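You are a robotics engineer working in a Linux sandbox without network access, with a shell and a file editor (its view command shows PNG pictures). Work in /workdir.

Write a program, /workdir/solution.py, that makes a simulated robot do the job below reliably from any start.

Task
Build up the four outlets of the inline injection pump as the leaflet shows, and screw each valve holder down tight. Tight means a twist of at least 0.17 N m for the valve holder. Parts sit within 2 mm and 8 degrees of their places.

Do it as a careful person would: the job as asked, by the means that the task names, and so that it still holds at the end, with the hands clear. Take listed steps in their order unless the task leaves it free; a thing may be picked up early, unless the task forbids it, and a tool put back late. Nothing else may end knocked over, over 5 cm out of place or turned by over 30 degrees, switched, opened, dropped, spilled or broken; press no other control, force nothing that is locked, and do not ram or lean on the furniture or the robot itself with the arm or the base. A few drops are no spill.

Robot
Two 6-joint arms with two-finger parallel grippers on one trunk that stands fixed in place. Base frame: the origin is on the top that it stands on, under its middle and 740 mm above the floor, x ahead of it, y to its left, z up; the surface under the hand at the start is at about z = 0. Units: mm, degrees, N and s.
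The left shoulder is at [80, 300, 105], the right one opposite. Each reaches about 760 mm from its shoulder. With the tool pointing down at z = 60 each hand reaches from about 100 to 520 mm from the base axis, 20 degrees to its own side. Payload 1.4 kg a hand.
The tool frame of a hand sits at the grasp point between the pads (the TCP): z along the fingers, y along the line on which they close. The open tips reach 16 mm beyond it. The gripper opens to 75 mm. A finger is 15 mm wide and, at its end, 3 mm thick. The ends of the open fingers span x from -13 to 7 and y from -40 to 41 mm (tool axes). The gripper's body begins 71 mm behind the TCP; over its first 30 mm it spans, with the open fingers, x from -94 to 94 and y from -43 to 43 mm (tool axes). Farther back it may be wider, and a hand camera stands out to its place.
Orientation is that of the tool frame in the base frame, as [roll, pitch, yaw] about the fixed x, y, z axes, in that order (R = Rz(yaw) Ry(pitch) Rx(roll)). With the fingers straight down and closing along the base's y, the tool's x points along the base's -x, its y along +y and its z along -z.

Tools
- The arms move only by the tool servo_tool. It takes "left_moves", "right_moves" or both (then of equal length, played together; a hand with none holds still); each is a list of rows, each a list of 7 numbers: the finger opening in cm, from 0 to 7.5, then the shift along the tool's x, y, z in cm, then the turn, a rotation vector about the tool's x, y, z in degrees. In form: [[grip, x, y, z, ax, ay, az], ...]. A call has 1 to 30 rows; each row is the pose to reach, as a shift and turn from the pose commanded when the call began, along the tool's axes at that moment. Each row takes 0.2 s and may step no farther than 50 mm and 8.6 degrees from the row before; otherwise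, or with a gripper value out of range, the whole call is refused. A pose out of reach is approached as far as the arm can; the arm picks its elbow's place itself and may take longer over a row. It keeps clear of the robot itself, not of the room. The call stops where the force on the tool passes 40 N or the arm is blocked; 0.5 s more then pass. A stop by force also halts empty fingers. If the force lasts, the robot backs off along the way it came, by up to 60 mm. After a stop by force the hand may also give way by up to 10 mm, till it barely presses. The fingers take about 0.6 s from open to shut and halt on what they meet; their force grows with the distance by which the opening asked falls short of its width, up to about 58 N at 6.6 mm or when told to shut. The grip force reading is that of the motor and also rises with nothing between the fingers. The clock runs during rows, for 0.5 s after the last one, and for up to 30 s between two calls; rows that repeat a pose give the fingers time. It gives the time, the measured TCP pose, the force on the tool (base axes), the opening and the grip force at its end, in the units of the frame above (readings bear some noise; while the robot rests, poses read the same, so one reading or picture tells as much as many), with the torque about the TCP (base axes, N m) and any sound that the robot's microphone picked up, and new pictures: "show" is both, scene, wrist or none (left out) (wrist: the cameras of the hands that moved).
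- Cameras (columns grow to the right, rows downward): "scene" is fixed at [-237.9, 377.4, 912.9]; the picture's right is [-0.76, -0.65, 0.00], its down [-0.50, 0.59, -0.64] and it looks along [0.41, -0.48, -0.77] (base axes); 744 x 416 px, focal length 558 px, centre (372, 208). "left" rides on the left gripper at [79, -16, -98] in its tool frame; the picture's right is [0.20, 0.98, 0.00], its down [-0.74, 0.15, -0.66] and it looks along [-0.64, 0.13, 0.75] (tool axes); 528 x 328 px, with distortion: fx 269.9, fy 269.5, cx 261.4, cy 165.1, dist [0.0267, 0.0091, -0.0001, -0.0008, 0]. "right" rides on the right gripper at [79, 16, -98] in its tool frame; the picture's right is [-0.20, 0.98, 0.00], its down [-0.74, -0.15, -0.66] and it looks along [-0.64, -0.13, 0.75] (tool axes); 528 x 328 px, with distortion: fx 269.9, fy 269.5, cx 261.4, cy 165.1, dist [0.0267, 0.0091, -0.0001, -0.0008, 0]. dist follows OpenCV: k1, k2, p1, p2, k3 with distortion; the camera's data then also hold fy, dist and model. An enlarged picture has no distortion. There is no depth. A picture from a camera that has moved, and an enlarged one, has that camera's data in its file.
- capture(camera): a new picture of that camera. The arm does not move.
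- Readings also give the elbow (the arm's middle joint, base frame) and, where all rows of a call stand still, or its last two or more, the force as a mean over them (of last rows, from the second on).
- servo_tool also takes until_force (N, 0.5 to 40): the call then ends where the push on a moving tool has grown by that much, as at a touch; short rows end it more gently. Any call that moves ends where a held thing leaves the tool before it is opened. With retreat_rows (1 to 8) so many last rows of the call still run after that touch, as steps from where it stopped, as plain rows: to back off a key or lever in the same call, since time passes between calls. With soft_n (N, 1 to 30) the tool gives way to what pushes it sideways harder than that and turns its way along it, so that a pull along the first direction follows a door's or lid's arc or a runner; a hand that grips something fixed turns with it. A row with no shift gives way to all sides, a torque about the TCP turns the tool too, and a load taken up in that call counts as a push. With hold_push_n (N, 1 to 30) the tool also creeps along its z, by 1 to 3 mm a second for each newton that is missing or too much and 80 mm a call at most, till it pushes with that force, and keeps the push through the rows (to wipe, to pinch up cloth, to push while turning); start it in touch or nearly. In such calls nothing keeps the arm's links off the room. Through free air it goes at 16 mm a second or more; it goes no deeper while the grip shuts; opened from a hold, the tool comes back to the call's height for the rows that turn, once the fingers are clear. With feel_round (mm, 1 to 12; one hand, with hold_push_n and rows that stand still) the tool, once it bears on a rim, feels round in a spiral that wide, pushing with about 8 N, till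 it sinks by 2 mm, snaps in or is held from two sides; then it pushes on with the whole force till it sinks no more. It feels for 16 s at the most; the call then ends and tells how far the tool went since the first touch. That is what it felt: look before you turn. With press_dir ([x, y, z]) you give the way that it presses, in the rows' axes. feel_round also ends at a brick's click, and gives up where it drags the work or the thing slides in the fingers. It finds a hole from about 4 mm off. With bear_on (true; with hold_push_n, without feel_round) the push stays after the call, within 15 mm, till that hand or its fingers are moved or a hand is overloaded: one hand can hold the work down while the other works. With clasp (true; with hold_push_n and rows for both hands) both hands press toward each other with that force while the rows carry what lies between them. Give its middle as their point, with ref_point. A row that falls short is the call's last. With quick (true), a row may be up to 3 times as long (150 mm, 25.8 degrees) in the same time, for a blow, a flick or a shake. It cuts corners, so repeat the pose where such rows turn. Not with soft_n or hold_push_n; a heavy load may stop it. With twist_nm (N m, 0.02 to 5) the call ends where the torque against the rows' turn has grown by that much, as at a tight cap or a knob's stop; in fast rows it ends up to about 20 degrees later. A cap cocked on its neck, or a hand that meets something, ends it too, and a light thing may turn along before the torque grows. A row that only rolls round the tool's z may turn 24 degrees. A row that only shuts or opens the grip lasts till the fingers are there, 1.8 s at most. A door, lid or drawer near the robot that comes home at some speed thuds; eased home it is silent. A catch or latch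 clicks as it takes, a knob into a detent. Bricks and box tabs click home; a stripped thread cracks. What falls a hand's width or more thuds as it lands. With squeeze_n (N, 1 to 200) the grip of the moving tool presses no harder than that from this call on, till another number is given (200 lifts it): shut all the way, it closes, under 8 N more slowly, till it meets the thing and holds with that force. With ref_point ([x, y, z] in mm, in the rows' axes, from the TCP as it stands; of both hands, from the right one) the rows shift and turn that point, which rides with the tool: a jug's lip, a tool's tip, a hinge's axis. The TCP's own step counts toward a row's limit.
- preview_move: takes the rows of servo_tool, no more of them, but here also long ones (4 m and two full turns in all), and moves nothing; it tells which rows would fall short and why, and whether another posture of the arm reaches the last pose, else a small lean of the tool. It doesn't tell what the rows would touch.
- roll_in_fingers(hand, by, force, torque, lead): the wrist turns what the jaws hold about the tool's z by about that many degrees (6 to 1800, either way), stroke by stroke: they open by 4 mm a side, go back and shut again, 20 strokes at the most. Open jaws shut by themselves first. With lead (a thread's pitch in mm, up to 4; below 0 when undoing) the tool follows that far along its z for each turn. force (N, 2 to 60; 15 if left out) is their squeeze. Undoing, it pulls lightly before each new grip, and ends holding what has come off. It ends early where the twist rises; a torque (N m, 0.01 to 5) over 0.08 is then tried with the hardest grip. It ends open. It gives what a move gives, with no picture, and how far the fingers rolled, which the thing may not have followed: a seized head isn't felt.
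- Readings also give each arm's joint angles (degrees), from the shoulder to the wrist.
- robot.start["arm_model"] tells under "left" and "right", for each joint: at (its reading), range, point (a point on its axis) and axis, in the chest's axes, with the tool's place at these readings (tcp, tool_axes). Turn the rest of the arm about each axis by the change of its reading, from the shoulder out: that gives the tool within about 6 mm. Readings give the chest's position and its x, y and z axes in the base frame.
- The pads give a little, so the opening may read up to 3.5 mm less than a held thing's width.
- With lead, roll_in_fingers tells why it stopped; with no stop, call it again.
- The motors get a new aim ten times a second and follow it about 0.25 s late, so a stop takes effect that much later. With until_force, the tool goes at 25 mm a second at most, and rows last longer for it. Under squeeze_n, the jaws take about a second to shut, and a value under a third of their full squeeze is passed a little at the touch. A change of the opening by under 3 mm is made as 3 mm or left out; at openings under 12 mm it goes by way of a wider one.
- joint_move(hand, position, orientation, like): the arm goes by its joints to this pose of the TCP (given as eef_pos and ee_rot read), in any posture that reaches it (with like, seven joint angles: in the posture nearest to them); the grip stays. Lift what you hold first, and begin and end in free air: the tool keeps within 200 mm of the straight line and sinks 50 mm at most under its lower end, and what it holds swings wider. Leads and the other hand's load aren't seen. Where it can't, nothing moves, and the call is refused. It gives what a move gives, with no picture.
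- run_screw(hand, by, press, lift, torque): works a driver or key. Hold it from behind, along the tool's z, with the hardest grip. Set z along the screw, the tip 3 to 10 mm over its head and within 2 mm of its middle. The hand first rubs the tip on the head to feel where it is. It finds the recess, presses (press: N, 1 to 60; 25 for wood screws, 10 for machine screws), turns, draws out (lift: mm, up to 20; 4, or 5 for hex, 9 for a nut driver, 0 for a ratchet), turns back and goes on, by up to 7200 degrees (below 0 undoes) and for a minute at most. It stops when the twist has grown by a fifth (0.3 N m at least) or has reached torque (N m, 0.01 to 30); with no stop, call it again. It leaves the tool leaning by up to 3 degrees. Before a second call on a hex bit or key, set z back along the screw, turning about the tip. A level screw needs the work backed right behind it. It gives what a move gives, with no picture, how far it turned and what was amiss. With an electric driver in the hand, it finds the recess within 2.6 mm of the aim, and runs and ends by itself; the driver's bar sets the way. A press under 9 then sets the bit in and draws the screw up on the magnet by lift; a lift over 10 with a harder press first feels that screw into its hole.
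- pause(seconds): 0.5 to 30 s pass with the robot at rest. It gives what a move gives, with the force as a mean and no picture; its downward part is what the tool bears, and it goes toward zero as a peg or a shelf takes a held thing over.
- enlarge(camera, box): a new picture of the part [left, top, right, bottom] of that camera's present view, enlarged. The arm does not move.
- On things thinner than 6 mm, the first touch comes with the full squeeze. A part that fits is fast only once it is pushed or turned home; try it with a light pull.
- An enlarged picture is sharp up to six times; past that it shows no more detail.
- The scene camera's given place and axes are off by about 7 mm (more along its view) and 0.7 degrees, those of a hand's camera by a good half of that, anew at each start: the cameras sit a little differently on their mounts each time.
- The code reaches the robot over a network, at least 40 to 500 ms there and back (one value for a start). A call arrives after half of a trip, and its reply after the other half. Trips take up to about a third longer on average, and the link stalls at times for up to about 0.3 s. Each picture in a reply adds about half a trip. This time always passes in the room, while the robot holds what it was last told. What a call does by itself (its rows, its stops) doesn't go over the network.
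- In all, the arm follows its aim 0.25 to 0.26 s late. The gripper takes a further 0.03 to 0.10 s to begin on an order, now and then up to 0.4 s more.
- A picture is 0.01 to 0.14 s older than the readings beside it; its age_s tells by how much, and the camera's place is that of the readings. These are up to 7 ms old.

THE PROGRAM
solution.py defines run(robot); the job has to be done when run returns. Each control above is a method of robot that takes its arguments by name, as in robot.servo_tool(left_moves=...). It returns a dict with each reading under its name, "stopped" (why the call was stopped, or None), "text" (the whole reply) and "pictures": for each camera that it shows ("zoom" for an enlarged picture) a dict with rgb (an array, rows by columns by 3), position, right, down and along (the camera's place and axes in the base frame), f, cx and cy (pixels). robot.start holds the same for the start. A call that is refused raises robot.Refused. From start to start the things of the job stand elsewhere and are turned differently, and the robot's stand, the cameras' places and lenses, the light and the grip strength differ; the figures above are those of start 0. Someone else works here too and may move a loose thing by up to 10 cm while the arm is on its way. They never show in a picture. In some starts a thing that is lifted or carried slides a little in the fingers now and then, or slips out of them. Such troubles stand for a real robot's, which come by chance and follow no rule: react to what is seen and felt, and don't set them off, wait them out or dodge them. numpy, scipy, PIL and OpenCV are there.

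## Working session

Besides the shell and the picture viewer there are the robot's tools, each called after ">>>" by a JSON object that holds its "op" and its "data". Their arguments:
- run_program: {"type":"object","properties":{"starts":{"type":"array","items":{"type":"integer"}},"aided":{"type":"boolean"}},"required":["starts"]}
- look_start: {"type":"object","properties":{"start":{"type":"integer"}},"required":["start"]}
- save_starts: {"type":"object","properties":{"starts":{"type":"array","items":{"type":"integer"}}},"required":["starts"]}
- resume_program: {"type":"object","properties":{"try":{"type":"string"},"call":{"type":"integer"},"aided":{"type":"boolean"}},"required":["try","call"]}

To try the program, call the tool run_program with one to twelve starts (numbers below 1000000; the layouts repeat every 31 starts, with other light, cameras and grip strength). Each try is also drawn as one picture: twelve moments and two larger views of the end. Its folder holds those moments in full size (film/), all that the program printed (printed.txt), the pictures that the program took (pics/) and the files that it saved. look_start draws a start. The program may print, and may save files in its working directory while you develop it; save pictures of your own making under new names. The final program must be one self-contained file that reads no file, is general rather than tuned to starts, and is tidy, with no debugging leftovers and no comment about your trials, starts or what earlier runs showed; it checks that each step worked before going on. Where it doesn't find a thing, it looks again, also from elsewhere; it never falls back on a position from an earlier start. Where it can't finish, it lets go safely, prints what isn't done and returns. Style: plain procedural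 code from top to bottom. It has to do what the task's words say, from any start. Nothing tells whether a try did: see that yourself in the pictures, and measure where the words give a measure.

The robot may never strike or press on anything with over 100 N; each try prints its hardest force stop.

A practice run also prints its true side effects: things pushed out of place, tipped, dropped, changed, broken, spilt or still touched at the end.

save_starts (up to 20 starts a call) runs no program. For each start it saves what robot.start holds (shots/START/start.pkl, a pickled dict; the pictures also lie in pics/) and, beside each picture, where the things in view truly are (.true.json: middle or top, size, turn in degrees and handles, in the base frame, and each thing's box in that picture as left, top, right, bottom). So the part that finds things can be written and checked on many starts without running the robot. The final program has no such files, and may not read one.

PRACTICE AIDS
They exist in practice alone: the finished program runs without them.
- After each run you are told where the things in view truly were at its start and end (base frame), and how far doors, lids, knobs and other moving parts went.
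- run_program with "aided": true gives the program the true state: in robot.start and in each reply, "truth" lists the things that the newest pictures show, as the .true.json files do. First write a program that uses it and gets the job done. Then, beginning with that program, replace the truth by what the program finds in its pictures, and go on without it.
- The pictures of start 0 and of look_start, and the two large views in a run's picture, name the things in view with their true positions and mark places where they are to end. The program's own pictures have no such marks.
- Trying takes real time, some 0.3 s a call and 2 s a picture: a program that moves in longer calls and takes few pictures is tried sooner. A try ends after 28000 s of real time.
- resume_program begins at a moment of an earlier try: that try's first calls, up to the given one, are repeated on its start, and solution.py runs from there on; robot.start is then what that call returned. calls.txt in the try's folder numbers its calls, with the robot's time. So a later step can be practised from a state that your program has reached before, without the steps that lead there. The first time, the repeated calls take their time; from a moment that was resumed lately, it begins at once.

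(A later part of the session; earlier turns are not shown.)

```bash
cd /workdir && cat src/f_looks.py src/g_survey.py
```

```text
# ---------------------------------------------------------------- looking with the hand camera

def hand_picture(raw, q, width):
    pic = prepare(raw, tool_at(q) @ S.camera)
    pic.q, pic.width = q, width
    return aim(pic)


def aim(pic, T=None):
    """Set the picture's camera, and the fingers in front of it, by the present calibration or by a tool's pose."""
    T = tool_at(pic.q) if T is None else T
    pic.camera, pic.cover = T @ S.camera, [(T, fingers(round(pic.width), 1.2))]
    return pic


def pictures(point=None, zoom=3.0):
    """The hand camera's present picture, and an enlarged one round the point."""
    hand = S.arm.hand
    raw = S.reply['pictures'].get(hand) or S.robot.capture(camera=hand)['pictures'][hand]
    pics = [hand_picture(raw, S.q, S.width)]
    if point is not None:
        size = np.array(pics[0].rgb.shape[1::-1])
        middle = np.clip(project(pics[0], point), size / zoom / 2, size - size / zoom / 2)
        corners = np.r_[middle - size / zoom / 2, middle + size / zoom / 2]
        pics.append(hand_picture(S.robot.enlarge(camera=hand, box=corners.tolist())['pictures']['zoom'], S.q, S.width))
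    return pics


def find_fingers(pics):
    """Set where the camera is on the hand, by the fingers' outline in pictures with the same opening."""
    edges = []
    for s in (1, -1):
        y = pics[0].width / 2 + 0.07
        edges += line((5.5, s * y, 15.5), (-5, s * y, 15.5)) + line((-6.5, s * y, 14.3), (-21, s * y, -5.3))
        edges += line((6.43, s * (y + 3.26), 12.5), (6.69, s * (y + 5.87), -2.5))
        edges += line((6.2, s * (y + 0.4), 15.6), (6.5, s * (y + 2.2), 15.9)) * 2
    form = shape(edges, [], step=0.8)
    mean = SimpleNamespace(**vars(pics[0]))
    mean.im = np.percentile([features(pic.rgb, 0.7) for pic in pics], 70, axis=0).astype('f4') * np.float32([1, 0, 0])
    mean.gx, mean.gy = gradients(mean.im)
    mean.camera, mean.cover = S.camera, []
    points, ways = outline(edges, 1.5, np.zeros(3))
    normals = normals_of(mean, points, ways)[1]
    shifts = np.stack(np.meshgrid(*[np.arange(-10, 10.1, 1.0)] * 3), -1).reshape(-1, 3)
    g = contrast(mean, project(mean, points[:, None] + shifts), normals)
    start = pose(shifts[(g / (g + 0.05)).mean(0).argmax()])
    found = fit([mean], [(start, form)], [], start, (3, 3, 3, 0.2, 0.2, 0.2), (1.5, 1, 1, 0.7, 0.7, 0.7))
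    S.camera = inv(found.motion @ start) @ S.camera
    return found.score


def held_thing():
    return [(tool() @ inv(S.hold), S.held.kind.form)] if S.held else []


def locate(pics, anchor, wide=0.0):
    """Correct the tool's pose by the pump or the board in the pictures, searching as wide as given. Gives the fit."""
    own = [p for p in S.parts if p.anchor is anchor is S.board]
    shown = [(anchor.pose, anchor.form)] + [(pose_of(p), p.kind.form) for p in own]
    others = [(pose_of(p), p.kind.form) for p in S.parts if p.anchor and not p.anchor is anchor is S.board]
    others += [(a.pose, a.form) for a in (S.pump, S.board) if a is not anchor] + held_thing()
    T, start = tool_at(pics[0].q), np.eye(4)
    if wide:
        start = align(pics[0], shown, others, wide)
        found = fit(pics, [(start @ P, form) for P, form in shown], others, start @ T, (8, 8, 8, 3, 3, 3),
                    (5, 4, 4, 3, 3, 2, 2, 1.5, 1, 0.7, 0.7))
    else:
        found = fit(pics, shown, others, T, (1.5, 1.5, 1.5, 0.15, 0.15, 0.15), (3, 2, 1.5, 1, 0.7, 0.4))
    found.good = found.score > 0.35 and found.count > 60
    if found.good:
        S.fix = inv(found.motion @ start) @ S.fix
        spread = inv(found.info + np.eye(6) * 1e-2) * 2 + PLAY
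        found.sighting = SimpleNamespace(q=pics[0].q, anchor=anchor, weight=inv(spread),
                                         tool=inv(anchor.pose) @ tool_at(pics[0].q))
        for pic in pics:
            aim(pic).doubt = 0.25
    return found


def locate_nearer(pics, point):
    """Correct the tool's pose by whichever of pump and board is nearer to the point and shows."""
    for anchor in sorted((S.pump, S.board), key=lambda a: norm(a.pose[:2, 3] - point[:2])):
        if locate(pics, anchor).good:
            break
    return pics


def look(anchor, point, zoom=3.0, learn=False):
    """Pictures round the point, with the tool's pose corrected by the anchor. To learn keeps that for calibrating."""
    pics = pictures(point, zoom)
    if anchor is S.table:
        return locate_nearer(pics, point)
    found = locate(pics, anchor)
    if not found.good:
        found = locate(pics, anchor, 4)
    if not found.good:
        S.moved = anchor
        raise RuntimeError(f'the {anchor.name} is not where it was')
    if learn:
        S.sightings.append(found.sighting)
    return pics


def shows(pic, points, screens):
    """How well the picture shows each point: not behind the screens, and less at its rim, from afar or at a slant."""
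    eye, seen = pic.camera[:3, 3], in_view(pic, points)
    if seen.any():
        seen[seen] = ~hidden(points[seen], eye, screens + pic.cover)
    uv = project(pic, points)
    inside = np.minimum(uv, pic.rgb.shape[1::-1] - uv).min(1).clip(0, 45) / 45
    return seen * inside * unit(eye - points)[:, 2].clip(0) ** 1.5 * np.minimum(1, 280 / norm(eye - points, axis=1))


def best_view(point, distances, worth, earlier, wary):
    """The way to the posture, unlike the earlier pictures', whose view of the point has most worth, or None.

    A wary view keeps high over all that is not known yet, and over the holders to come.
    """
    S.fix, options = np.eye(4), []
    rays = unit(np.array([(0, -0.37, 1), (0, -0.17, 1), (-0.45, -0.33, 1), (0.45, -0.33, 1)]))
    for turn, lean in itertools.product(range(-105, 106, 35), range(-24, 37, 12)):
        R = flat(0, 0, 0, bearing(point)) @ pose(turn=(0, -lean, 0)) @ flat(0, 0, 0, turn) @ FLIP
        turned_by = [norm(untwist(inv(R) @ tool_at(pic.q))[3:]) for pic in earlier]
        for ray, distance in itertools.product(rays, distances):
            T = pose(point - apply(R @ S.camera, ray * distance)) @ R
            eye = aim(S.lens, T).camera[:3, 3]
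            novelty = min([1] + [0.1 + wary * angle / 70 + 1.5 * norm(unit(pic.camera[:3, 3] - point) - unit(eye - point))
                                 for pic, angle in zip(earlier, turned_by)])
            if apply(T, (0, 0, TIP))[2] > 110 * wary:
                options.append((novelty * worth(S.lens), T))
    points, solids = hand_points(75), obstacles() + [(S.pump.pose, CROWN)] * wary
    for merit, T in sorted(options, key=lambda option: -option[0]):
        q = joints_for(T, None, 3.0) if merit > 0 else None
        way = q is not None and clearance(q, points, solids, 12 + 10 * wary) >= 1 and route(S.q, q, 75)
        if way and allowed(way):
            return way
    return None


def views_of(points, count, distances, screens, zoom=None, slant=None):
    """The pictures of the points from up to count postures, if asked from about a slant. With a zoom they are near
    views, and enlarged too."""
    views, middle = [], points.mean(0)

    def worth(pic):
        off = 0 if slant is None else np.degrees(np.arccos(unit(pic.camera[:3, 3] - middle)[2])) - slant
        return shows(pic, points, screens).sum() / (1 + (off / 7) ** 2)

    for _ in range(count):
        way = best_view(middle, distances, worth, [view[0] for view in views], not zoom)
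        if way:
            follow(way, None if S.held else 75, show='wrist')
            views.append(pictures(middle, zoom) if zoom else pictures())
    return views


def register(views, point):
    """Set the cameras of several views as well as the pump or the board in them allows."""
    for pics in views:
        S.fix = np.eye(4)
        locate_nearer([aim(pic) for pic in pics], point)
    S.fix = np.eye(4)
    return views


def middle_of(k, T):
    return apply(T, (0, 0, k.height / 2))


def refit(pics, part, T, sigma, reaches):
    """Fit a part that is not held, starting from pose T. The motions are along level axes through its middle."""
    found = fit(pics, [(T, part.kind.form)], things(part), pose(middle_of(part.kind, T)), sigma, reaches)
    found.pose = found.motion @ T
    return found


def outline_score(pic, T, form):
    """How well the picture shows the outline of a thing at pose T against what is behind it."""
    uv, normals = normals_of(pic, *seen_edges(pic, [(T, form)], things()))
    hull = cv2.convexHull(project(pic, apply(T, form.corners)).astype('f4'))
    outer = [cv2.pointPolygonTest(hull, p, True) < 2 for p in uv]
    return support(pic, uv, normals)[outer].sum() / (sum(outer) + 3) if any(outer) else 0.0


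def check_hold(pics):
    """See whether the held part has slid or turned in the fingers, and go by that from now on."""
    k, T = S.held.kind, tool() @ inv(S.hold)

    def fit_from(slide, sigma):
        start = T @ pose((0, 0, k.waist)) @ twist(slide) @ pose((0, 0, -k.waist))
        found = fit(pics, [(start, k.form)], things(), start @ pose((0, 0, k.waist)), sigma, (2, 1.5, 1, 0.6, 0.4))
        found.pose = found.motion @ start
        found.slid = norm(middle_of(k, found.pose) - middle_of(k, T))
        found.tipped = lean_of(inv(T) @ found.pose)
        found.merit = found.score + outline_score(pics[-1], found.pose, k.form) - 0.03 * found.slid - 0.01 * found.tipped
        return found

    best = fit_from(np.zeros(6), (0.6, 0.3, 0.6, 0.5, 1.5, 2))
    if best.score < 0.5:
        slides = [(x, 0, z, 0, pivot, 0) for x in (-3, 0, 3) for z in (-5, -2.5, 0, 2.5) for pivot in (-12, 0, 12)]
        other = max((fit_from(slide, (2, 0.3, 2, 1, 6, 8)) for slide in slides), key=lambda found: found.merit)
        best = other if other.merit > best.merit + 0.2 else best
    if best.score > 0.4 and (best.slid > 1.0 or best.tipped > 1.5 + 30 / k.height):
        S.hold = inv(best.pose) @ tool()


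# ---------------------------------------------------------------- finding the work

def kind(name, form, colour, height, home, width, waist, bite, gates, release, seat, play, rests, slack):
    """colour: its brightness and colour contrasts, less those of the table.
    home: the row on the board and the height of the foot there.
    width, waist, bite: the fingers close on that width at that height, and their tips reach so far beyond it.
    gates, release, seat: the foot's heights over the pump where it may catch, where it is let go and where it sits.
    play: how much higher it may seem in a picture and still be in place.
    rests: the leans at which it rests on a flat top. slack: the lean from which it falls back on its foot."""
    return SimpleNamespace(**locals(), reversible=form is WASHER or form is SPRING)


BLACK, STEEL, COPPER, BRASS = (-1.15, -0.19, -0.08), (-0.45, -0.13, -0.04), (-0.45, 0.66, -0.14), (-0.45, 0.57, 0.24)
KINDS = [kind('pump barrel', BARREL, BLACK, 47.3, (-78, 12), 22, 43, 5, (0, -22.5), -34, -60, 2.5, (0, 85.4, 180), 3),
         kind('delivery valve', VALVE, STEEL, 22.3, (-22, 12), 14, 11.3, 4.3, (0,), -5.5, -12.7, 2, (0, 109), 28),
         kind('copper washer', WASHER, COPPER, 2, (30, 20), 22, 1, 2.3, (9.5, 5), 0.6, -8.5, 3.5, (0,), 45),
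         kind('valve spring', SPRING, BLACK, 19, (80, 12), 11.5, 13, 5, (9.5,), 4, 3.3, 7.5, (0, 90), 14),
         kind('valve holder', HOLDER, BRASS, 47, None, 22, 27, 5, (22, 3.5), 1.5, -7, 7.5, (0, 90), 10)]
SQUEEZE = 35


def bore(i, z=0.0, yaw=0.0):
    return S.pump.pose @ flat(BORES[i], 0, z, yaw)


def scene_pictures():
    """The scene camera's view, in four enlarged pieces."""
    h, w = S.robot.start['pictures']['scene']['rgb'].shape[:2]
    boxes = [[x * w, y * h, (x + 0.53) * w, (y + 0.53) * h] for x in (0, 0.47) for y in (0, 0.47)]
    return [prepare(S.robot.enlarge(camera='scene', box=b)['pictures']['zoom']) for b in boxes]


def spot(pics, anchor, centre, half, yaws):
    """Set the pump's or the board's rough pose from the pictures."""
    T = sweep(pics, anchor.form, np.r_[centre[:2], anchor.height], half, 3, yaws)
    found = fit(pics, [(T, anchor.form)], [], T, (5, 5, 0.1, 0.5, 0.5, 3), (5, 4, 3))
    anchor.pose = anchor.spotted = level(found.motion @ T, anchor.height)


def face_pump(pics):
    """Turn the pump's pose round if its governor, which has the colour of its top, shows at the other end."""
    top, governor = grid((0, 0), (100, 0), 50, 0)[0], grid((-128, 0), (10, 20), 5, -15).reshape(-1, 3)
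    poses, misfits = [S.pump.pose, S.pump.pose @ flat(0, 0, 0, 180)], []
    for T in poses:
        misfit = [1.0]
        for pic in pics:
            a, b = (p[in_view(pic, p) & ~hidden(p, pic.camera[:3, 3], pic.cover)]
                    for p in (apply(T, top), apply(T, governor)))
            if len(a):
                misfit += list(norm((colours(pic, b) - np.median(colours(pic, a), 0)) * (0.3, 1, 1), axis=1))
        misfits.append(np.mean(np.minimum(misfit, 0.4)))
    S.pump.pose = poses[np.argmin(misfits)]


def overviews(anchor):
    half, z = ((90, 90), 25) if anchor is S.board else ((110, 22), 1)
    points = apply(anchor.pose, grid((0, 0), half, 22, z).reshape(-1, 3))
    screens = [(a.pose, a.form) for a in (S.pump, S.board) if a is not anchor]
    return [view[0] for view in views_of(points, 4, (200, 240, 290), screens)]


def surroundings(pics):
    """More pictures, so that with the given ones they show the work and the table all round it."""
    places = CELLS[::5, ::5].reshape(-1, 3)
    places = places[(distances(places, things(), 200) < 170) & (norm(places - foot_of(S.arm), axis=1) < 500)]
    places[:, 2] = floor_under(places) + 6
    places = places[(distances(places, obstacles()) > 3) & (places[:, 0] > 0)]
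    screens, near, more = things()[:2] + furniture(), norm(places[:, None] - places, axis=2) < 100, []
    wanted = np.prod([1 - shows(aim(pic), places, screens) for pic in pics], axis=0)
    while len(more) < 12 and (near @ wanted).max() > 5:
        patch = near[(near @ wanted).argmax()]
        way = best_view(np.average(places, 0, wanted * patch), (250, 310),
                        lambda pic: wanted * (0.3 + patch) @ shows(pic, places, screens), [], True)
        if way:
            follow(way, 75, show='wrist')
            more += pictures()
            wanted *= 1 - shows(more[-1], places, screens)
        wanted[patch] *= 0.7
    return more


def measure(pics, reaches):
    """Calibrate on pictures of the pump and the board, which may show so many degrees off, round by round."""
    earlier = S.sightings
    for reach in reaches:
        S.sightings = list(earlier)
        for pic, anchor in itertools.product(pics, (S.pump, S.board)):
            S.fix = np.eye(4)
            found = locate([aim(pic)], anchor, reach)
            if found.score > 0.55 and found.count > (200 if anchor is S.pump else 800):
                S.sightings.append(found.sighting)
        calibrate()
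    for anchor in (S.pump, S.board):
        need(sum(s.anchor is anchor for s in S.sightings) > 1, f'the {anchor.name} was not found')


def find_again(anchor):
    """Find the pump or the board after it has been moved."""
    former = SimpleNamespace(**vars(anchor))
    for s in S.sightings:
        if s.anchor is anchor:
            s.anchor = former
    yaws = yaw_of(anchor.pose) + np.arange(-45, 46, 3.0)
    spot(overviews(anchor) + scene_pictures(), anchor, anchor.pose[:3, 3], (130, 130), yaws)
    measure(overviews(anchor), (6, 4))


def choose_arm(hand):
    S.arm, S.other = arm_of(hand), arm_of('left' if hand == 'right' else 'right')
    raw = S.robot.start['pictures'][hand]
    note(S.robot.start)
    S.camera = inv(reading()) @ from_axes(raw['right'], raw['down'], raw['along'], raw['position'])
    S.lens, S.aim = hand_picture(raw, S.q, 75), S.q


def make_room():
    """Draw the hand on the pump's side back from the leaflets, and swing the other aside if it is near the board."""
    hands = ('left', 'right') if S.pump.pose[1, 3] < 0 else ('right', 'left')
    for hand, back, aside in zip(hands, ((-30, 0, 110), (-100, 0, 50)), (55, 0)):
        choose_arm(hand)
        if not aside or abs(foot_of(S.arm)[1] - S.board.pose[1, 3]) < 420:
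            q = within_reach(pose(back) @ tool(), S.q)
            follow([S.q, q, q - (aside, 0, 0, 0, 0, 0)])


def survey():
    """Find the pump and the board, and calibrate the arm and its camera on them."""
    pics = scene_pictures()
    for anchor in (S.pump, S.board):
        spot(pics, anchor, (300, 0), (250, 820), np.arange(0, 360, 4.0))
    face_pump(pics)
    make_room()
    seen = overviews(S.board) + overviews(S.pump)
    find_fingers(seen)
    measure(seen, (10, 4, 3))
    more = surroundings(seen)
    measure(more, (4,))
    S.before = [aim(pic) for pic in seen + more]
    map_table(S.before)
    search(S.before)
    S.at_first = things()[2:]


def begin(robot):
    S.robot, S.cal, S.fix, S.held, S.sightings = robot, np.zeros(len(EXPECTED)), np.eye(4), None, []
    S.opening, S.bare, S.taken, S.moved, S.barred, S.back = 75, False, False, None, [], 0
    S.last_seen, S.knocked, S.in_vain = None, False, []
    choose_arm('right')
    S.table = SimpleNamespace(name='table', pose=np.eye(4))
    S.pump = SimpleNamespace(name='pump', form=PUMP, height=PUMP_TOP, pose=None)
    S.board = SimpleNamespace(name='parts board', form=BOARD, height=0.0, pose=None)
    S.parts = [SimpleNamespace(kind=k, anchor=k.home and S.board, place=k.home and flat(k.home[0], v, k.home[1]),
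                               bore=None, done=False, tries=0, misses=0) for k in KINDS for v in COLUMNS]


# ---------------------------------------------------------------- the bare table

CELL = 5.0
CELLS = grid((200, 0), (350, 850), CELL, 0)


def map_table(pics):
    """Mark where the pictures show bare table, and where they show only something else."""
    places, shown = CELLS.reshape(-1, 3), []
    for pic in pics:
        eye = pic.camera[:3, 3]
        seen = in_view(pic, places) & (norm(places - eye, axis=1) < 2.2 * eye[2])
        seen[seen] = ~hidden(places[seen] + (0, 0, 1), eye, things() + pic.cover)
        uv = project(pic, CELLS)
        rough = cv2.dilate(np.sqrt((pic.gx ** 2 + pic.gy ** 2).sum(2)), None)
        shown.append((seen.reshape(CELLS.shape[:2]), sample(cv2.blur(pic.im, (3, 3)), uv), sample(rough, uv)))
    if S.bare is False:
        near = distances(places, things()).reshape(CELLS.shape[:2]) < 50
        S.beige = np.median(np.vstack([colour[seen & near] for seen, colour, _ in shown]), 0)
    for seen, colour, rough in shown:
        plain = (norm((colour - S.beige) * (0.08, 1, 1), axis=2) < 0.09) & (rough < 0.05)
        S.bare, S.taken = S.bare | seen & plain, S.taken | seen & ~plain


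def over_clutter(points):
    """Whether any of the points is low over a part of the table that is not bare."""
    cells = np.round((points[points[:, 2] < 40, :2] - CELLS[0, 0, :2]) / CELL).astype(int)
    clutter = cv2.morphologyEx((S.taken & ~S.bare).astype('u1'), cv2.MORPH_OPEN, np.ones((3, 3)))
    return clutter[cells[:, 1].clip(0, len(clutter) - 1), cells[:, 0].clip(0, len(clutter[0]) - 1)].any()


def free_spots(count):
    """Places on the bare table, in easy reach and with room about them, the best first."""
    bare = cv2.morphologyEx(S.bare.astype('u1'), cv2.MORPH_CLOSE, np.ones((2, 2)))
    room = cv2.distanceTransform(bare, cv2.DIST_L2, 3) * CELL
    reach = norm(CELLS - foot_of(S.arm), axis=2)
    usable = (room > 22) & (reach > 150) & (reach < 400)
    solids = [(T, form) for T, form in obstacles() if form is not TABLE]
    if usable.any():
        room[usable] = np.minimum(room[usable] + 10, distances(CELLS[usable] + (0, 0, 5), solids))
    merit, spots = np.where(usable & (room > 30), room - np.abs(reach - 240) / 5, -np.inf), []
    while len(spots) < count and merit.max() > -np.inf:
        spots.append(CELLS[np.unravel_index(merit.argmax(), merit.shape)])
        merit[norm(CELLS - spots[-1], axis=2) < 45] = -np.inf
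    return spots
```

```bash
cd /workdir && cat src/h_plan.py src/i_handle.py
```

```text
# ---------------------------------------------------------------- planning grips
# A hold is the tool's pose in the frame of the part between the fingers. The fingers close along the part's y and may
# be tilted about that line: for reach, or to take up a part that lies.

TILTS = [0] + [s * tilt for tilt in (4, 8, 12, 16, 20, 25, 30, 36, 42, 48, 55, 63, 72, 85, 100, 115, 130, 150)
               for s in (1, -1)]
NO_WAY = (np.inf, None)


def cheapest(options):
    return min(options, key=lambda option: option[0], default=NO_WAY)


def hold_of(k, tilt, share=1.0, roll=0):
    """The hold at a tilt and with a share of the full bite, and the width there. From the side, a valve is taken by
    its flange. With a roll of a quarter turn, the part is taken by its ends."""
    waist, width = (2.2, 22) if k.form is VALVE and abs(tilt) > 30 else (k.waist, k.width)
    if roll:
        waist, width = k.height / 2, k.height
    return pose((0, 0, waist), (0, -tilt, 0)) @ FLIP @ pose((-0.4, 0, share * k.bite - TIP), (0, 0, roll)), width


def cost_of(T, rises, points, solids):
    """How awkward the tool's pose and the rises above it are; infinite if out of reach or without room. A part is
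    never held just as planned, so more is asked before it is taken than after."""
    if T[2, 2] > -0.4 or abs(wrap(bearing(T[:3, 3]) - yaw_of(T) + 180)) > 135:
        return np.inf
    if distances(apply(shifted(T, rises[0]), points[::3]), solids).min() < 0:
        return np.inf
    q, room, spare = None, 2.5, 10
    for height in rises:
        q = joints_for(shifted(T, height), q, 1.0 if S.held else 3.0)
        if q is None:
            return np.inf
        room, spare = min(room, clearance(q, points, solids, 0.8)), min(spare, np.abs(q - S.arm.limits).min())
        if room < (0.25 if S.held else 0.55):
            return np.inf
    return 10 / room ** 2 + 10 / spare ** 2 + (q[5] / 100) ** 2


def out_of_sight(k, P, T):
    """The share of a part at pose P that the pump hides from the camera as the tool comes down to pose T."""
    top = apply(P, k.form.corners[::7] + (0, 0, 0.5))
    return np.mean([hidden(top, apply(shifted(T, height), S.camera[:3, 3]), things()[:1]) for height in (0, 50)])


def grips(k, P, solids, most_tilt=180):
    """The ways to take a part at pose P, the straightest first: cost, turn of the part's frame, hold and width."""
    lean = lean_of(P)
    yaws = np.arange(0, 360, 60.0 if k.form is HOLDER and lean < 30 else 10.0)
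    turns = [flat(0, 0, 0, yaw + np.degrees(np.arctan2(P[2, 1], P[2, 0])) * (lean >= 30)) for yaw in yaws]
    if k.reversible and lean > 60:
        turns += [pose((0, 0, k.height)) @ FLIP @ turn for turn in turns]
    turns = [turn for turn in turns if abs((P @ turn)[2, 1]) < 0.55]
    for tilt, roll in [(tilt, 0) for tilt in TILTS] + [(90, 90), (90, -90)]:
        for share in (1.0, 0.6, 0.25) if abs(tilt) <= most_tilt else ():
            hold, width = hold_of(k, tilt, share, roll)
            points = np.vstack([hand_points(width + (11 if k.form is HOLDER else 8)), hand_points(width - 2)[:48]])
            cost, turn = cheapest((cost_of(P @ turn @ hold, (1, 15, 36)[:2 + (k.form is BARREL)], points, solids)
                                   + 30 * (P @ turn)[2, 1] ** 2 + 20 * out_of_sight(k, P, P @ turn @ hold), turn)
                                  for turn in turns)
            if cost < np.inf:
                yield cost + (abs(tilt) + abs(roll)) / 3 + 8 * (1 - share), turn, hold, width
                break


def lowest_finger(hold):
    points = apply(hold, hand_points(22))
    return points[norm(points[:, :2], axis=1) < 32, 2].min()


def release_height(k, hold):
    return max(k.release, 0.4 - lowest_finger(hold))


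def swing(i, hold, solids):
    """The longest row of yaws, falling, through which the hand can turn a holder in bore i."""
    points, rows = hand_points(33), [[]]
    for yaw in bearing(bore(i)[:3, 3]) - yaw_of(S.pump.pose) + np.arange(130, -131, -10):
        if cost_of(bore(i, 0, yaw) @ hold, (-6, 3), points, solids) < np.inf:
            rows[-1].append(yaw)
        else:
            rows.append([])
    return max(rows, key=len)


def into_bore(k, hold, i, solids):
    """The cost and the best yaw for setting a part that is held so into bore i."""
    release, points = release_height(k, hold), hand_points(k.width + 8)
    if release > k.gates[-1] - (0.5 if S.held else 1.5):
        return NO_WAY
    if k.form is HOLDER:
        yaws = swing(i, hold, solids)
        likings = [(yaw, max(0, 120 - yaw + yaws[-1]) / 10) for yaw in yaws[:-6]]
    else:
        likings = [(yaw, (wrap(yaw - 90) / 60) ** 2) for yaw in range(0, 360, 10)]
    return cheapest((cost_of(bore(i, 0, yaw) @ hold, (release + 1.2, k.gates[0] + 7), points, solids) + liking, yaw)
                    for yaw, liking in likings)


def places_aside(k, hold, leans, solids):
    """The poses on the bare table at which a part that is held so can be set down at one of the leans."""
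    points, spots = hand_points(32), free_spots(8)
    for lean in np.copysign(leans, hold[0, 2]):
        for place in spots:
            poses = [pose(place) @ resting(k, lean, heading) for heading in range(0, 360, 15)]
            costs = [cost_of(P @ hold, (1.5, 25), points, solids) for P in poses]
            for n in np.argsort(costs):
                if costs[n] < np.inf and not over_clutter(apply(poses[n] @ hold, points)):
                    yield poses[n]


def place_to_stand(k, hold, solids):
    return next(places_aside(k, hold, (0, k.slack / 2, k.slack), solids), None)


def place_to_lie(k, hold, solids):
    """A place to lay the part down from which it can be taken up so as to stand it."""
    for P, _ in zip(places_aside(k, hold, k.rests[1:2], solids), range(30)):
        for _, _, next_hold, _ in grips(k, P, solids, 50 + k.slack):
            if place_to_stand(k, next_hold, solids) is not None:
                return P
    return None


def grips_on(part, solids):
    """The ways to take the part where it is. One that seems to have sunk into its top is taken to rest on it."""
    corners = apply(pose_of(part), part.kind.form.corners)
    sunk = (floor_under(corners) - corners[:, 2]).max()
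    return grips(part.kind, shifted(pose_of(part), sunk * (0 < sunk < 4)), solids)


def grip_for_bore(part, i):
    """How to grip the part so that it goes into bore i, or None."""
    solids, best = obstacles(part), NO_WAY
    for cost, *grip in grips_on(part, solids):
        tilt = lean_of(grip[1] @ FLIP)
        if best[0] < 5 + tilt / 3 or tilt > 60:
            break
        cost += into_bore(part.kind, grip[1], i, solids)[0]
        best = cheapest([best, (cost, grip)])
    return best[1]


def grip_to_set_aside(part):
    """How to grip the part so that it can be set down to be gripped anew, or None."""
    solids = obstacles(part)
    options = sorted(grips_on(part, solids), key=lambda option: option[0])[:6]
    for place_for, (_, *grip) in itertools.product((place_to_stand, place_to_lie), options):
        if place_for(part.kind, grip[1], solids) is not None:
            return grip
    return None


# ---------------------------------------------------------------- taking and setting down

def put(part, T):
    """Note the part's pose. On the board it goes with the board."""
    u, v, _ = apply(inv(S.board.pose), middle_of(part.kind, T))
    part.anchor, part.bore = S.board if abs(u) < 100 and abs(v) < 95 else S.table, None
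    part.place, S.back = inv(part.anchor.pose) @ T, max(S.back, T[0, 3] + 30)


def lose(part, how):
    """Give up what is known of the part's place, so that it is looked for anew."""
    S.last_seen, S.in_vain, part.anchor, part.bore = middle_of(part.kind, pose_of(part)), [], None, None
    raise RuntimeError(f'a {part.kind.name} {how}')


def watch(part, first=False, shift=np.eye(4)):
    """Look at a part that is about to be taken, and note just where it is. On the table it is its own landmark."""
    k, T, on_table = part.kind, shift @ pose_of(part), part.anchor is S.table
    if on_table and not first:
        pics = pictures(middle_of(k, T), 2.6)
    else:
        pics = look(part.anchor, middle_of(k, T), 2.6, first)
    if first:
        T = pose((apply(align(pics[1], [(T, k.form)], things(part), 3), middle_of(k, T)) - middle_of(k, T)) * (1, 1, 0)) @ T
    found = refit(pics, part, T, (1.5, 1.5, 0.7 if on_table else 0.05, 0.2, 0.2, 4), (2.5, 2, 1.5, 1, 0.6, 0.4))
    part.place = inv(part.anchor.pose) @ found.pose
    return found.score > 0.33 or found.count < 20


def take(part, turn, hold, width):
    """Line the open fingers up with the part by eye, close them and lift it."""
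    k = part.kind
    over = max(apply(pose_of(part), k.form.corners)[:, 2].max() + 10, 70) - apply(pose_of(part) @ turn @ hold, (0, 0, TIP))[2]
    travel(shifted(pose_of(part) @ turn @ hold, over), width + (11 if k.form is HOLDER else 8), show='wrist')
    there = watch(part, first=True)
    if there:
        play(straight(shifted(pose_of(part) @ turn @ hold, 5)))
    for leeway in (1, 1.2, 1.4, 1.6, 1.8):
        if there:
            settle(pose_of(part) @ turn @ hold)
            there = watch(part)
        error = untwist(inv(pose_of(part) @ turn @ hold) @ tool())
        if norm(error[:2]) < leeway and abs(error[2]) < leeway * k.bite / 4.5:
            break
    if not there:
        lose(part, 'is not where it was')
    need(norm(error[:3]) < 3 and -error[2] < k.bite / 2, f'the fingers did not get round a {k.name}')
    clamp(width, show='wrist')
    need(-3.5 < S.width - width < 4, f'the fingers did not close on a {k.name}')
    off_centre = apply(inv(tool()) @ pose_of(part) @ turn @ hold, (0, 0, TIP - k.bite))[1]
    watch(part, shift=pose(-off_centre * tool()[:3, 1]))
    S.hold = inv(pose_of(part) @ turn) @ tool()
    S.held, part.anchor, part.misses = part, None, 0
    rise(36 if k.form is BARREL else 15)


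def carry(goal):
    """Take the held part to the goal: low as far as a free spot on the way, so as not to go high over other parts."""
    S.fix = np.eye(4)
    here, there = tool()[:3, 3], goal[:3, 3]
    detour, place = cheapest((norm((p - here)[:2]) + norm((p - there)[:2]) - norm((there - here)[:2]), p)
                             for p in free_spots(14))
    way = None
    if detour < 200 and floor_under(here[None])[0] > 0:
        turned_with_arm = flat(*place[:2], here[2], bearing(place) - bearing(here)) @ pose(-here) @ tool()
        low = route(S.q, within_reach(turned_with_arm), S.width)
        high = low and route(low[-2], within_reach(goal), S.width)
        way = high and low[:-2] + high
    if way and allowed(way):
        follow(way, show='wrist')
    else:
        travel(goal, show='wrist')


def set_aside():
    """Set the held part down on the bare table, standing if that can be done, and see how it has come to rest."""
    k, solids = S.held.kind, obstacles()
    P = place_to_stand(k, S.hold, solids)
    if P is None:
        P = place_to_lie(k, S.hold, solids)
    need(P is not None, f'there is no place to set a {k.name} down')
    travel(shifted(P @ S.hold, 15), show='wrist')
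    check_hold(look(S.table, middle_of(k, P) + (0, 0, 15), 2.3))
    creep(P @ S.hold)
    let_go(S.width + 10)
    rise(k.height + 10)
    need(examine(middle_of(k, P)), f'a {k.name} that was set down is not there')


# ---------------------------------------------------------------- into the bore

PECKS = [(0, 0), (0, 0)] + [(r * np.cos(a), 0.7 * r * np.sin(a)) for r in (1.1, 2.3)
                            for a in np.radians((0, 180, 60, 240, 120, 300))]


def foot_in_bore(i):
    """Look at the held part over bore i. Gives where its foot is, from the middle of the mouth."""
    check_hold(look(S.pump, apply(tool(), (0, 0, TIP + 4)), 2.4))
    return (inv(bore(i)) @ tool() @ inv(S.hold))[:3, 3]


def lower(i, yaw):
    """Lower the held part into bore i. Where it catches it is drawn back and tried a little to the side."""
    k, part = S.held.kind, S.held
    part.misses += 1
    carry(bore(i, k.gates[0] + 7, yaw) @ S.hold)
    check_hold(look(S.pump, apply(tool(), (0, 0, TIP + 4)), 2.4, learn=True))
    for gate in k.gates:
        for x, y in PECKS:
            aim_at = bore(i, 0, yaw) @ pose((x, y, 0))
            for _ in range(2):
                settle(shifted(aim_at, gate + 2.5) @ S.hold)
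                if norm(foot_in_bore(i)[:2] - apply(inv(bore(i)), aim_at[:3, 3])[:2]) < 0.8:
                    break
            depth = max(gate - 3.5, release_height(k, S.hold))
            creep(shifted(aim_at, depth) @ S.hold, show='wrist')
            foot = foot_in_bore(i)
            if foot[2] < depth + 1.5 and (gate > k.gates[-1] or norm(foot[:2]) < 2.1):
                break
            rise(3)
        else:
            raise RuntimeError(f'a {k.name} does not go into bore {i + 1}')
    if depth > release_height(k, S.hold) + 0.5:
        creep(shifted(aim_at, release_height(k, S.hold)) @ S.hold)


def seat(part, i):
    part.anchor, part.bore, part.done, part.place = S.pump, i, False, flat(BORES[i], 0, part.kind.seat)
    S.barred = []


def washer_height(pic, part):
    """How far over its seat the washer is, by where the picture shows copper. Infinite if none shows in the bore."""
    eye, mouth, overlaps = pic.camera[:3, 3], bore(part.bore), []
    places = apply(mouth, grid((0, 0), (17, 17), 0.5, 0).reshape(-1, 3))
    red = colours(pic, places)[:, 1] - S.beige[1]
    copper = red > max(0.25, 0.7 * np.percentile(red, 97))
    for height in np.arange(0, 15, 1.5):
        points = eye + (places - eye) * (mouth[2, 3] - 7 + height - eye[2]) / (mouth[2, 3] - eye[2])
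        face = (abs(norm(points[:, :2] - mouth[:2, 3], axis=1) - 9.3) < 1.85) & ~hidden(points, eye, things(part))
        overlaps.append((np.sum(face & copper) / (np.sum(face | copper) + 1), height))
    overlap, height = max(overlaps)
    return height if overlap > 0.4 else np.inf


def sits(part):
    """Look into the part's bore at a slant. Tells whether it sits there as it should."""
    rim = apply(bore(part.bore), polygon(9, -7, 12))
    for pics in views_of(rim, 1, (150, 180), things()[:1], 4, 19):
        if not locate(pics, S.pump).good:
            return False
        if part.kind.form is WASHER:
            return washer_height(pics[1], part) < part.kind.play
        found = refit(pics, part, pose_of(part), (0.4, 0.4, 2, 1, 1, 0.01), (3, 2, 1, 0.6, 0.4))
        return found.score * plausible(pics[1:], part, found.pose) > 0.45 and found.x[2] < part.kind.play
    return False


def tap(part, liked):
    """Press a valve or a washer that has caught in the mouth down with the fingertips, one each side of the valve.
    They come at about the liked yaw."""
    i, points, solids, options = part.bore, hand_points(17.5), obstacles(part), []
    for tilt, yaw in itertools.product((0, 4, 8, 12, 16), range(0, 360, 15)):
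        hold = hold_of(KINDS[2], tilt)[0]
        touch = bore(i, -lowest_finger(hold), yaw) @ hold
        options.append((cost_of(touch, (2, 18), points, solids) + tilt / 2 + (wrap(yaw - liked, 180) / 15) ** 2, touch))
    cost, touch = cheapest(options)
    if cost < np.inf:
        travel(shifted(touch, 24), 17.5, show='wrist')
        look(S.pump, bore(i)[:3, 3])
        settle(shifted(touch, 18))
        look(S.pump, bore(i)[:3, 3])
        creep(shifted(touch, -1.5))
        rise(25)


def confirm(part):
    """See that a part that has been set into its bore sits there. If it does not, find where it is."""
    k, i, part.done = part.kind, part.bore, True
    if sits(part):
        return
    for yaw in (90, 150) if k.form is VALVE or k.form is WASHER else ():
        tap(part, yaw)
        if sits(part):
            return
    part.anchor = part.bore = None
    found = examine(bore(i)[:3, 3])
    need(found and found.bore == i, f'a {k.name} does not sit in bore {i + 1}')
    found.done = True


def fit_part(i, yaw):
    """Set the held part into bore i and let go."""
    part, k = S.held, S.held.kind
    lower(i, yaw)
    if k.form is HOLDER:
        return start_thread(i, yaw)
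    let_go(k.width + 7)
    seat(part, i)
    rise(k.height - k.waist + 15)
    calibrate()


# ---------------------------------------------------------------- screwing

PITCH, THREAD_START = 1.5, -0.9


def arc(i, hold, start, end):
    """Joint angles that take the hand about bore i from one (height, yaw) of the holder to another."""
    steps = [S.q]
    for z, yaw in np.linspace(start, end, int(abs(end[1] - start[1]) / 7) + 2)[1:]:
        steps.append(joints_for(bore(i, z, yaw) @ hold, steps[-1], 0.0))
        need(steps[-1] is not None, 'a turn is out of reach')
    return steps[1:]


def turn_holder(i, hold, z, angle, **options):
    """Turn the gripped holder clockwise by the angle, following its thread. Gives its height and yaw after that."""
    start = yaw_of(inv(bore(i)) @ tool() @ inv(hold))
    play(arc(i, hold, (z, start), (z - PITCH * angle / 360, start - angle)), **options)
    end = start - angle + wrap(yaw_of(inv(bore(i)) @ tool() @ inv(hold)) - start + angle)
    return z - PITCH * (start - end) / 360, end


def start_thread(i, yaw):
    """Set the held holder on its thread and give it a first turn before letting go."""
    part, last = S.held, min(swing(i, S.hold, obstacles()) + [yaw - 10])
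    creep(bore(i, THREAD_START - 0.5, yaw) @ S.hold)
    z, end = turn_holder(i, S.hold, THREAD_START - 0.5, min(120, yaw - last), twist_nm=0.3)
    let_go(33)
    seat(part, i)
    part.place = flat(BORES[i], 0, z + 0.5, end)


def watch_holder(part, learn=False):
    """Look at a holder in its bore. Gives its height and the yaw of its flats."""
    pics = look(S.pump, middle_of(part.kind, pose_of(part)), 2.3, learn)
    found = max((refit(pics, part, pose_of(part) @ flat(0, 0, 0, yaw), (0.2, 0.2, 1, 0.2, 0.2, 6), (2, 1.5, 1, 0.6, 0.4))
                 for yaw in (0, 20, 40)), key=lambda found: found.score)
    if found.score < 0.35:
        lose(part, 'is not in its bore')
    seen = inv(S.pump.pose) @ found.pose
    part.place = flat(BORES[part.bore], 0, seen[2, 3], yaw_of(seen))
    return seen[2, 3], yaw_of(seen)


def twist_felt():
    return S.reply[S.arm.hand + '_moment'][2]


def screw(part):
    """Screw a holder down stroke by stroke, and then in small steps till its twist is well over what is asked."""
    i, k, solids = part.bore, part.kind, obstacles(part)
    holds = [hold_of(k, tilt)[0] for tilt in (0, 4, 8, 12, 16, 20, 25)]
    _, hold, yaws = cheapest((n - min(len(yaws), 19), hold, yaws)
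                             for n, hold in enumerate(holds) for yaws in [swing(i, hold, solids)])
    need(len(yaws) > 8, f'the hand cannot turn a holder in bore {i + 1}')
    z, flats = part.place[2, 3], yaw_of(part.place)
    now = inv(bore(i, z)) @ tool() @ inv(hold)
    if norm(apply(now, (0, 0, k.waist)) - (0, 0, k.waist)) > 8 or S.width < 30:
        travel(bore(i, z + 32, yaws[0] - (yaws[0] - flats) % 60) @ hold, 33, show='wrist')
        z, flats = watch_holder(part)
        now = flat(0, 0, 0, yaws[0] - (yaws[0] - flats) % 60)
    play(straight(bore(i, z, yaw_of(now)) @ hold))
    for _ in range(30):
        start = yaws[0] - (yaws[0] - flats) % 60
        now = yaws[0] - 130 + wrap(yaw_of(inv(bore(i)) @ tool() @ inv(hold)) - yaws[0] + 130)
        play(arc(i, hold, (z, now), (z, start)))
        settle(bore(i, z, start) @ hold, 1.2)
        z, flats = watch_holder(part, learn=True)
        start += wrap(flats - start, 60)
        play(straight(bore(i, z, start) @ hold))
        clamp(k.width)
        idle = twist_felt()
        z, flats = turn_holder(i, hold, z, min(180, start - yaws[-1]), twist_nm=0.3)
        while S.reply['stopped'] or twist_felt() - idle > 0.12:
            flats = flats + 360 * round((start - 90 - flats) / 360)
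            part.done = z < k.seat + 1.5 and twist_felt() - idle > 0.34
            if part.done or flats < yaws[-1] or S.width > k.width + 1:
                break
            z, flats = turn_holder(i, hold, z, 5)
        let_go(33)
        part.place = flat(BORES[i], 0, z, flats)
        if part.done:
            rise(35)
            return calibrate()
    raise RuntimeError(f'the valve holder in bore {i + 1} does not get tight')
```

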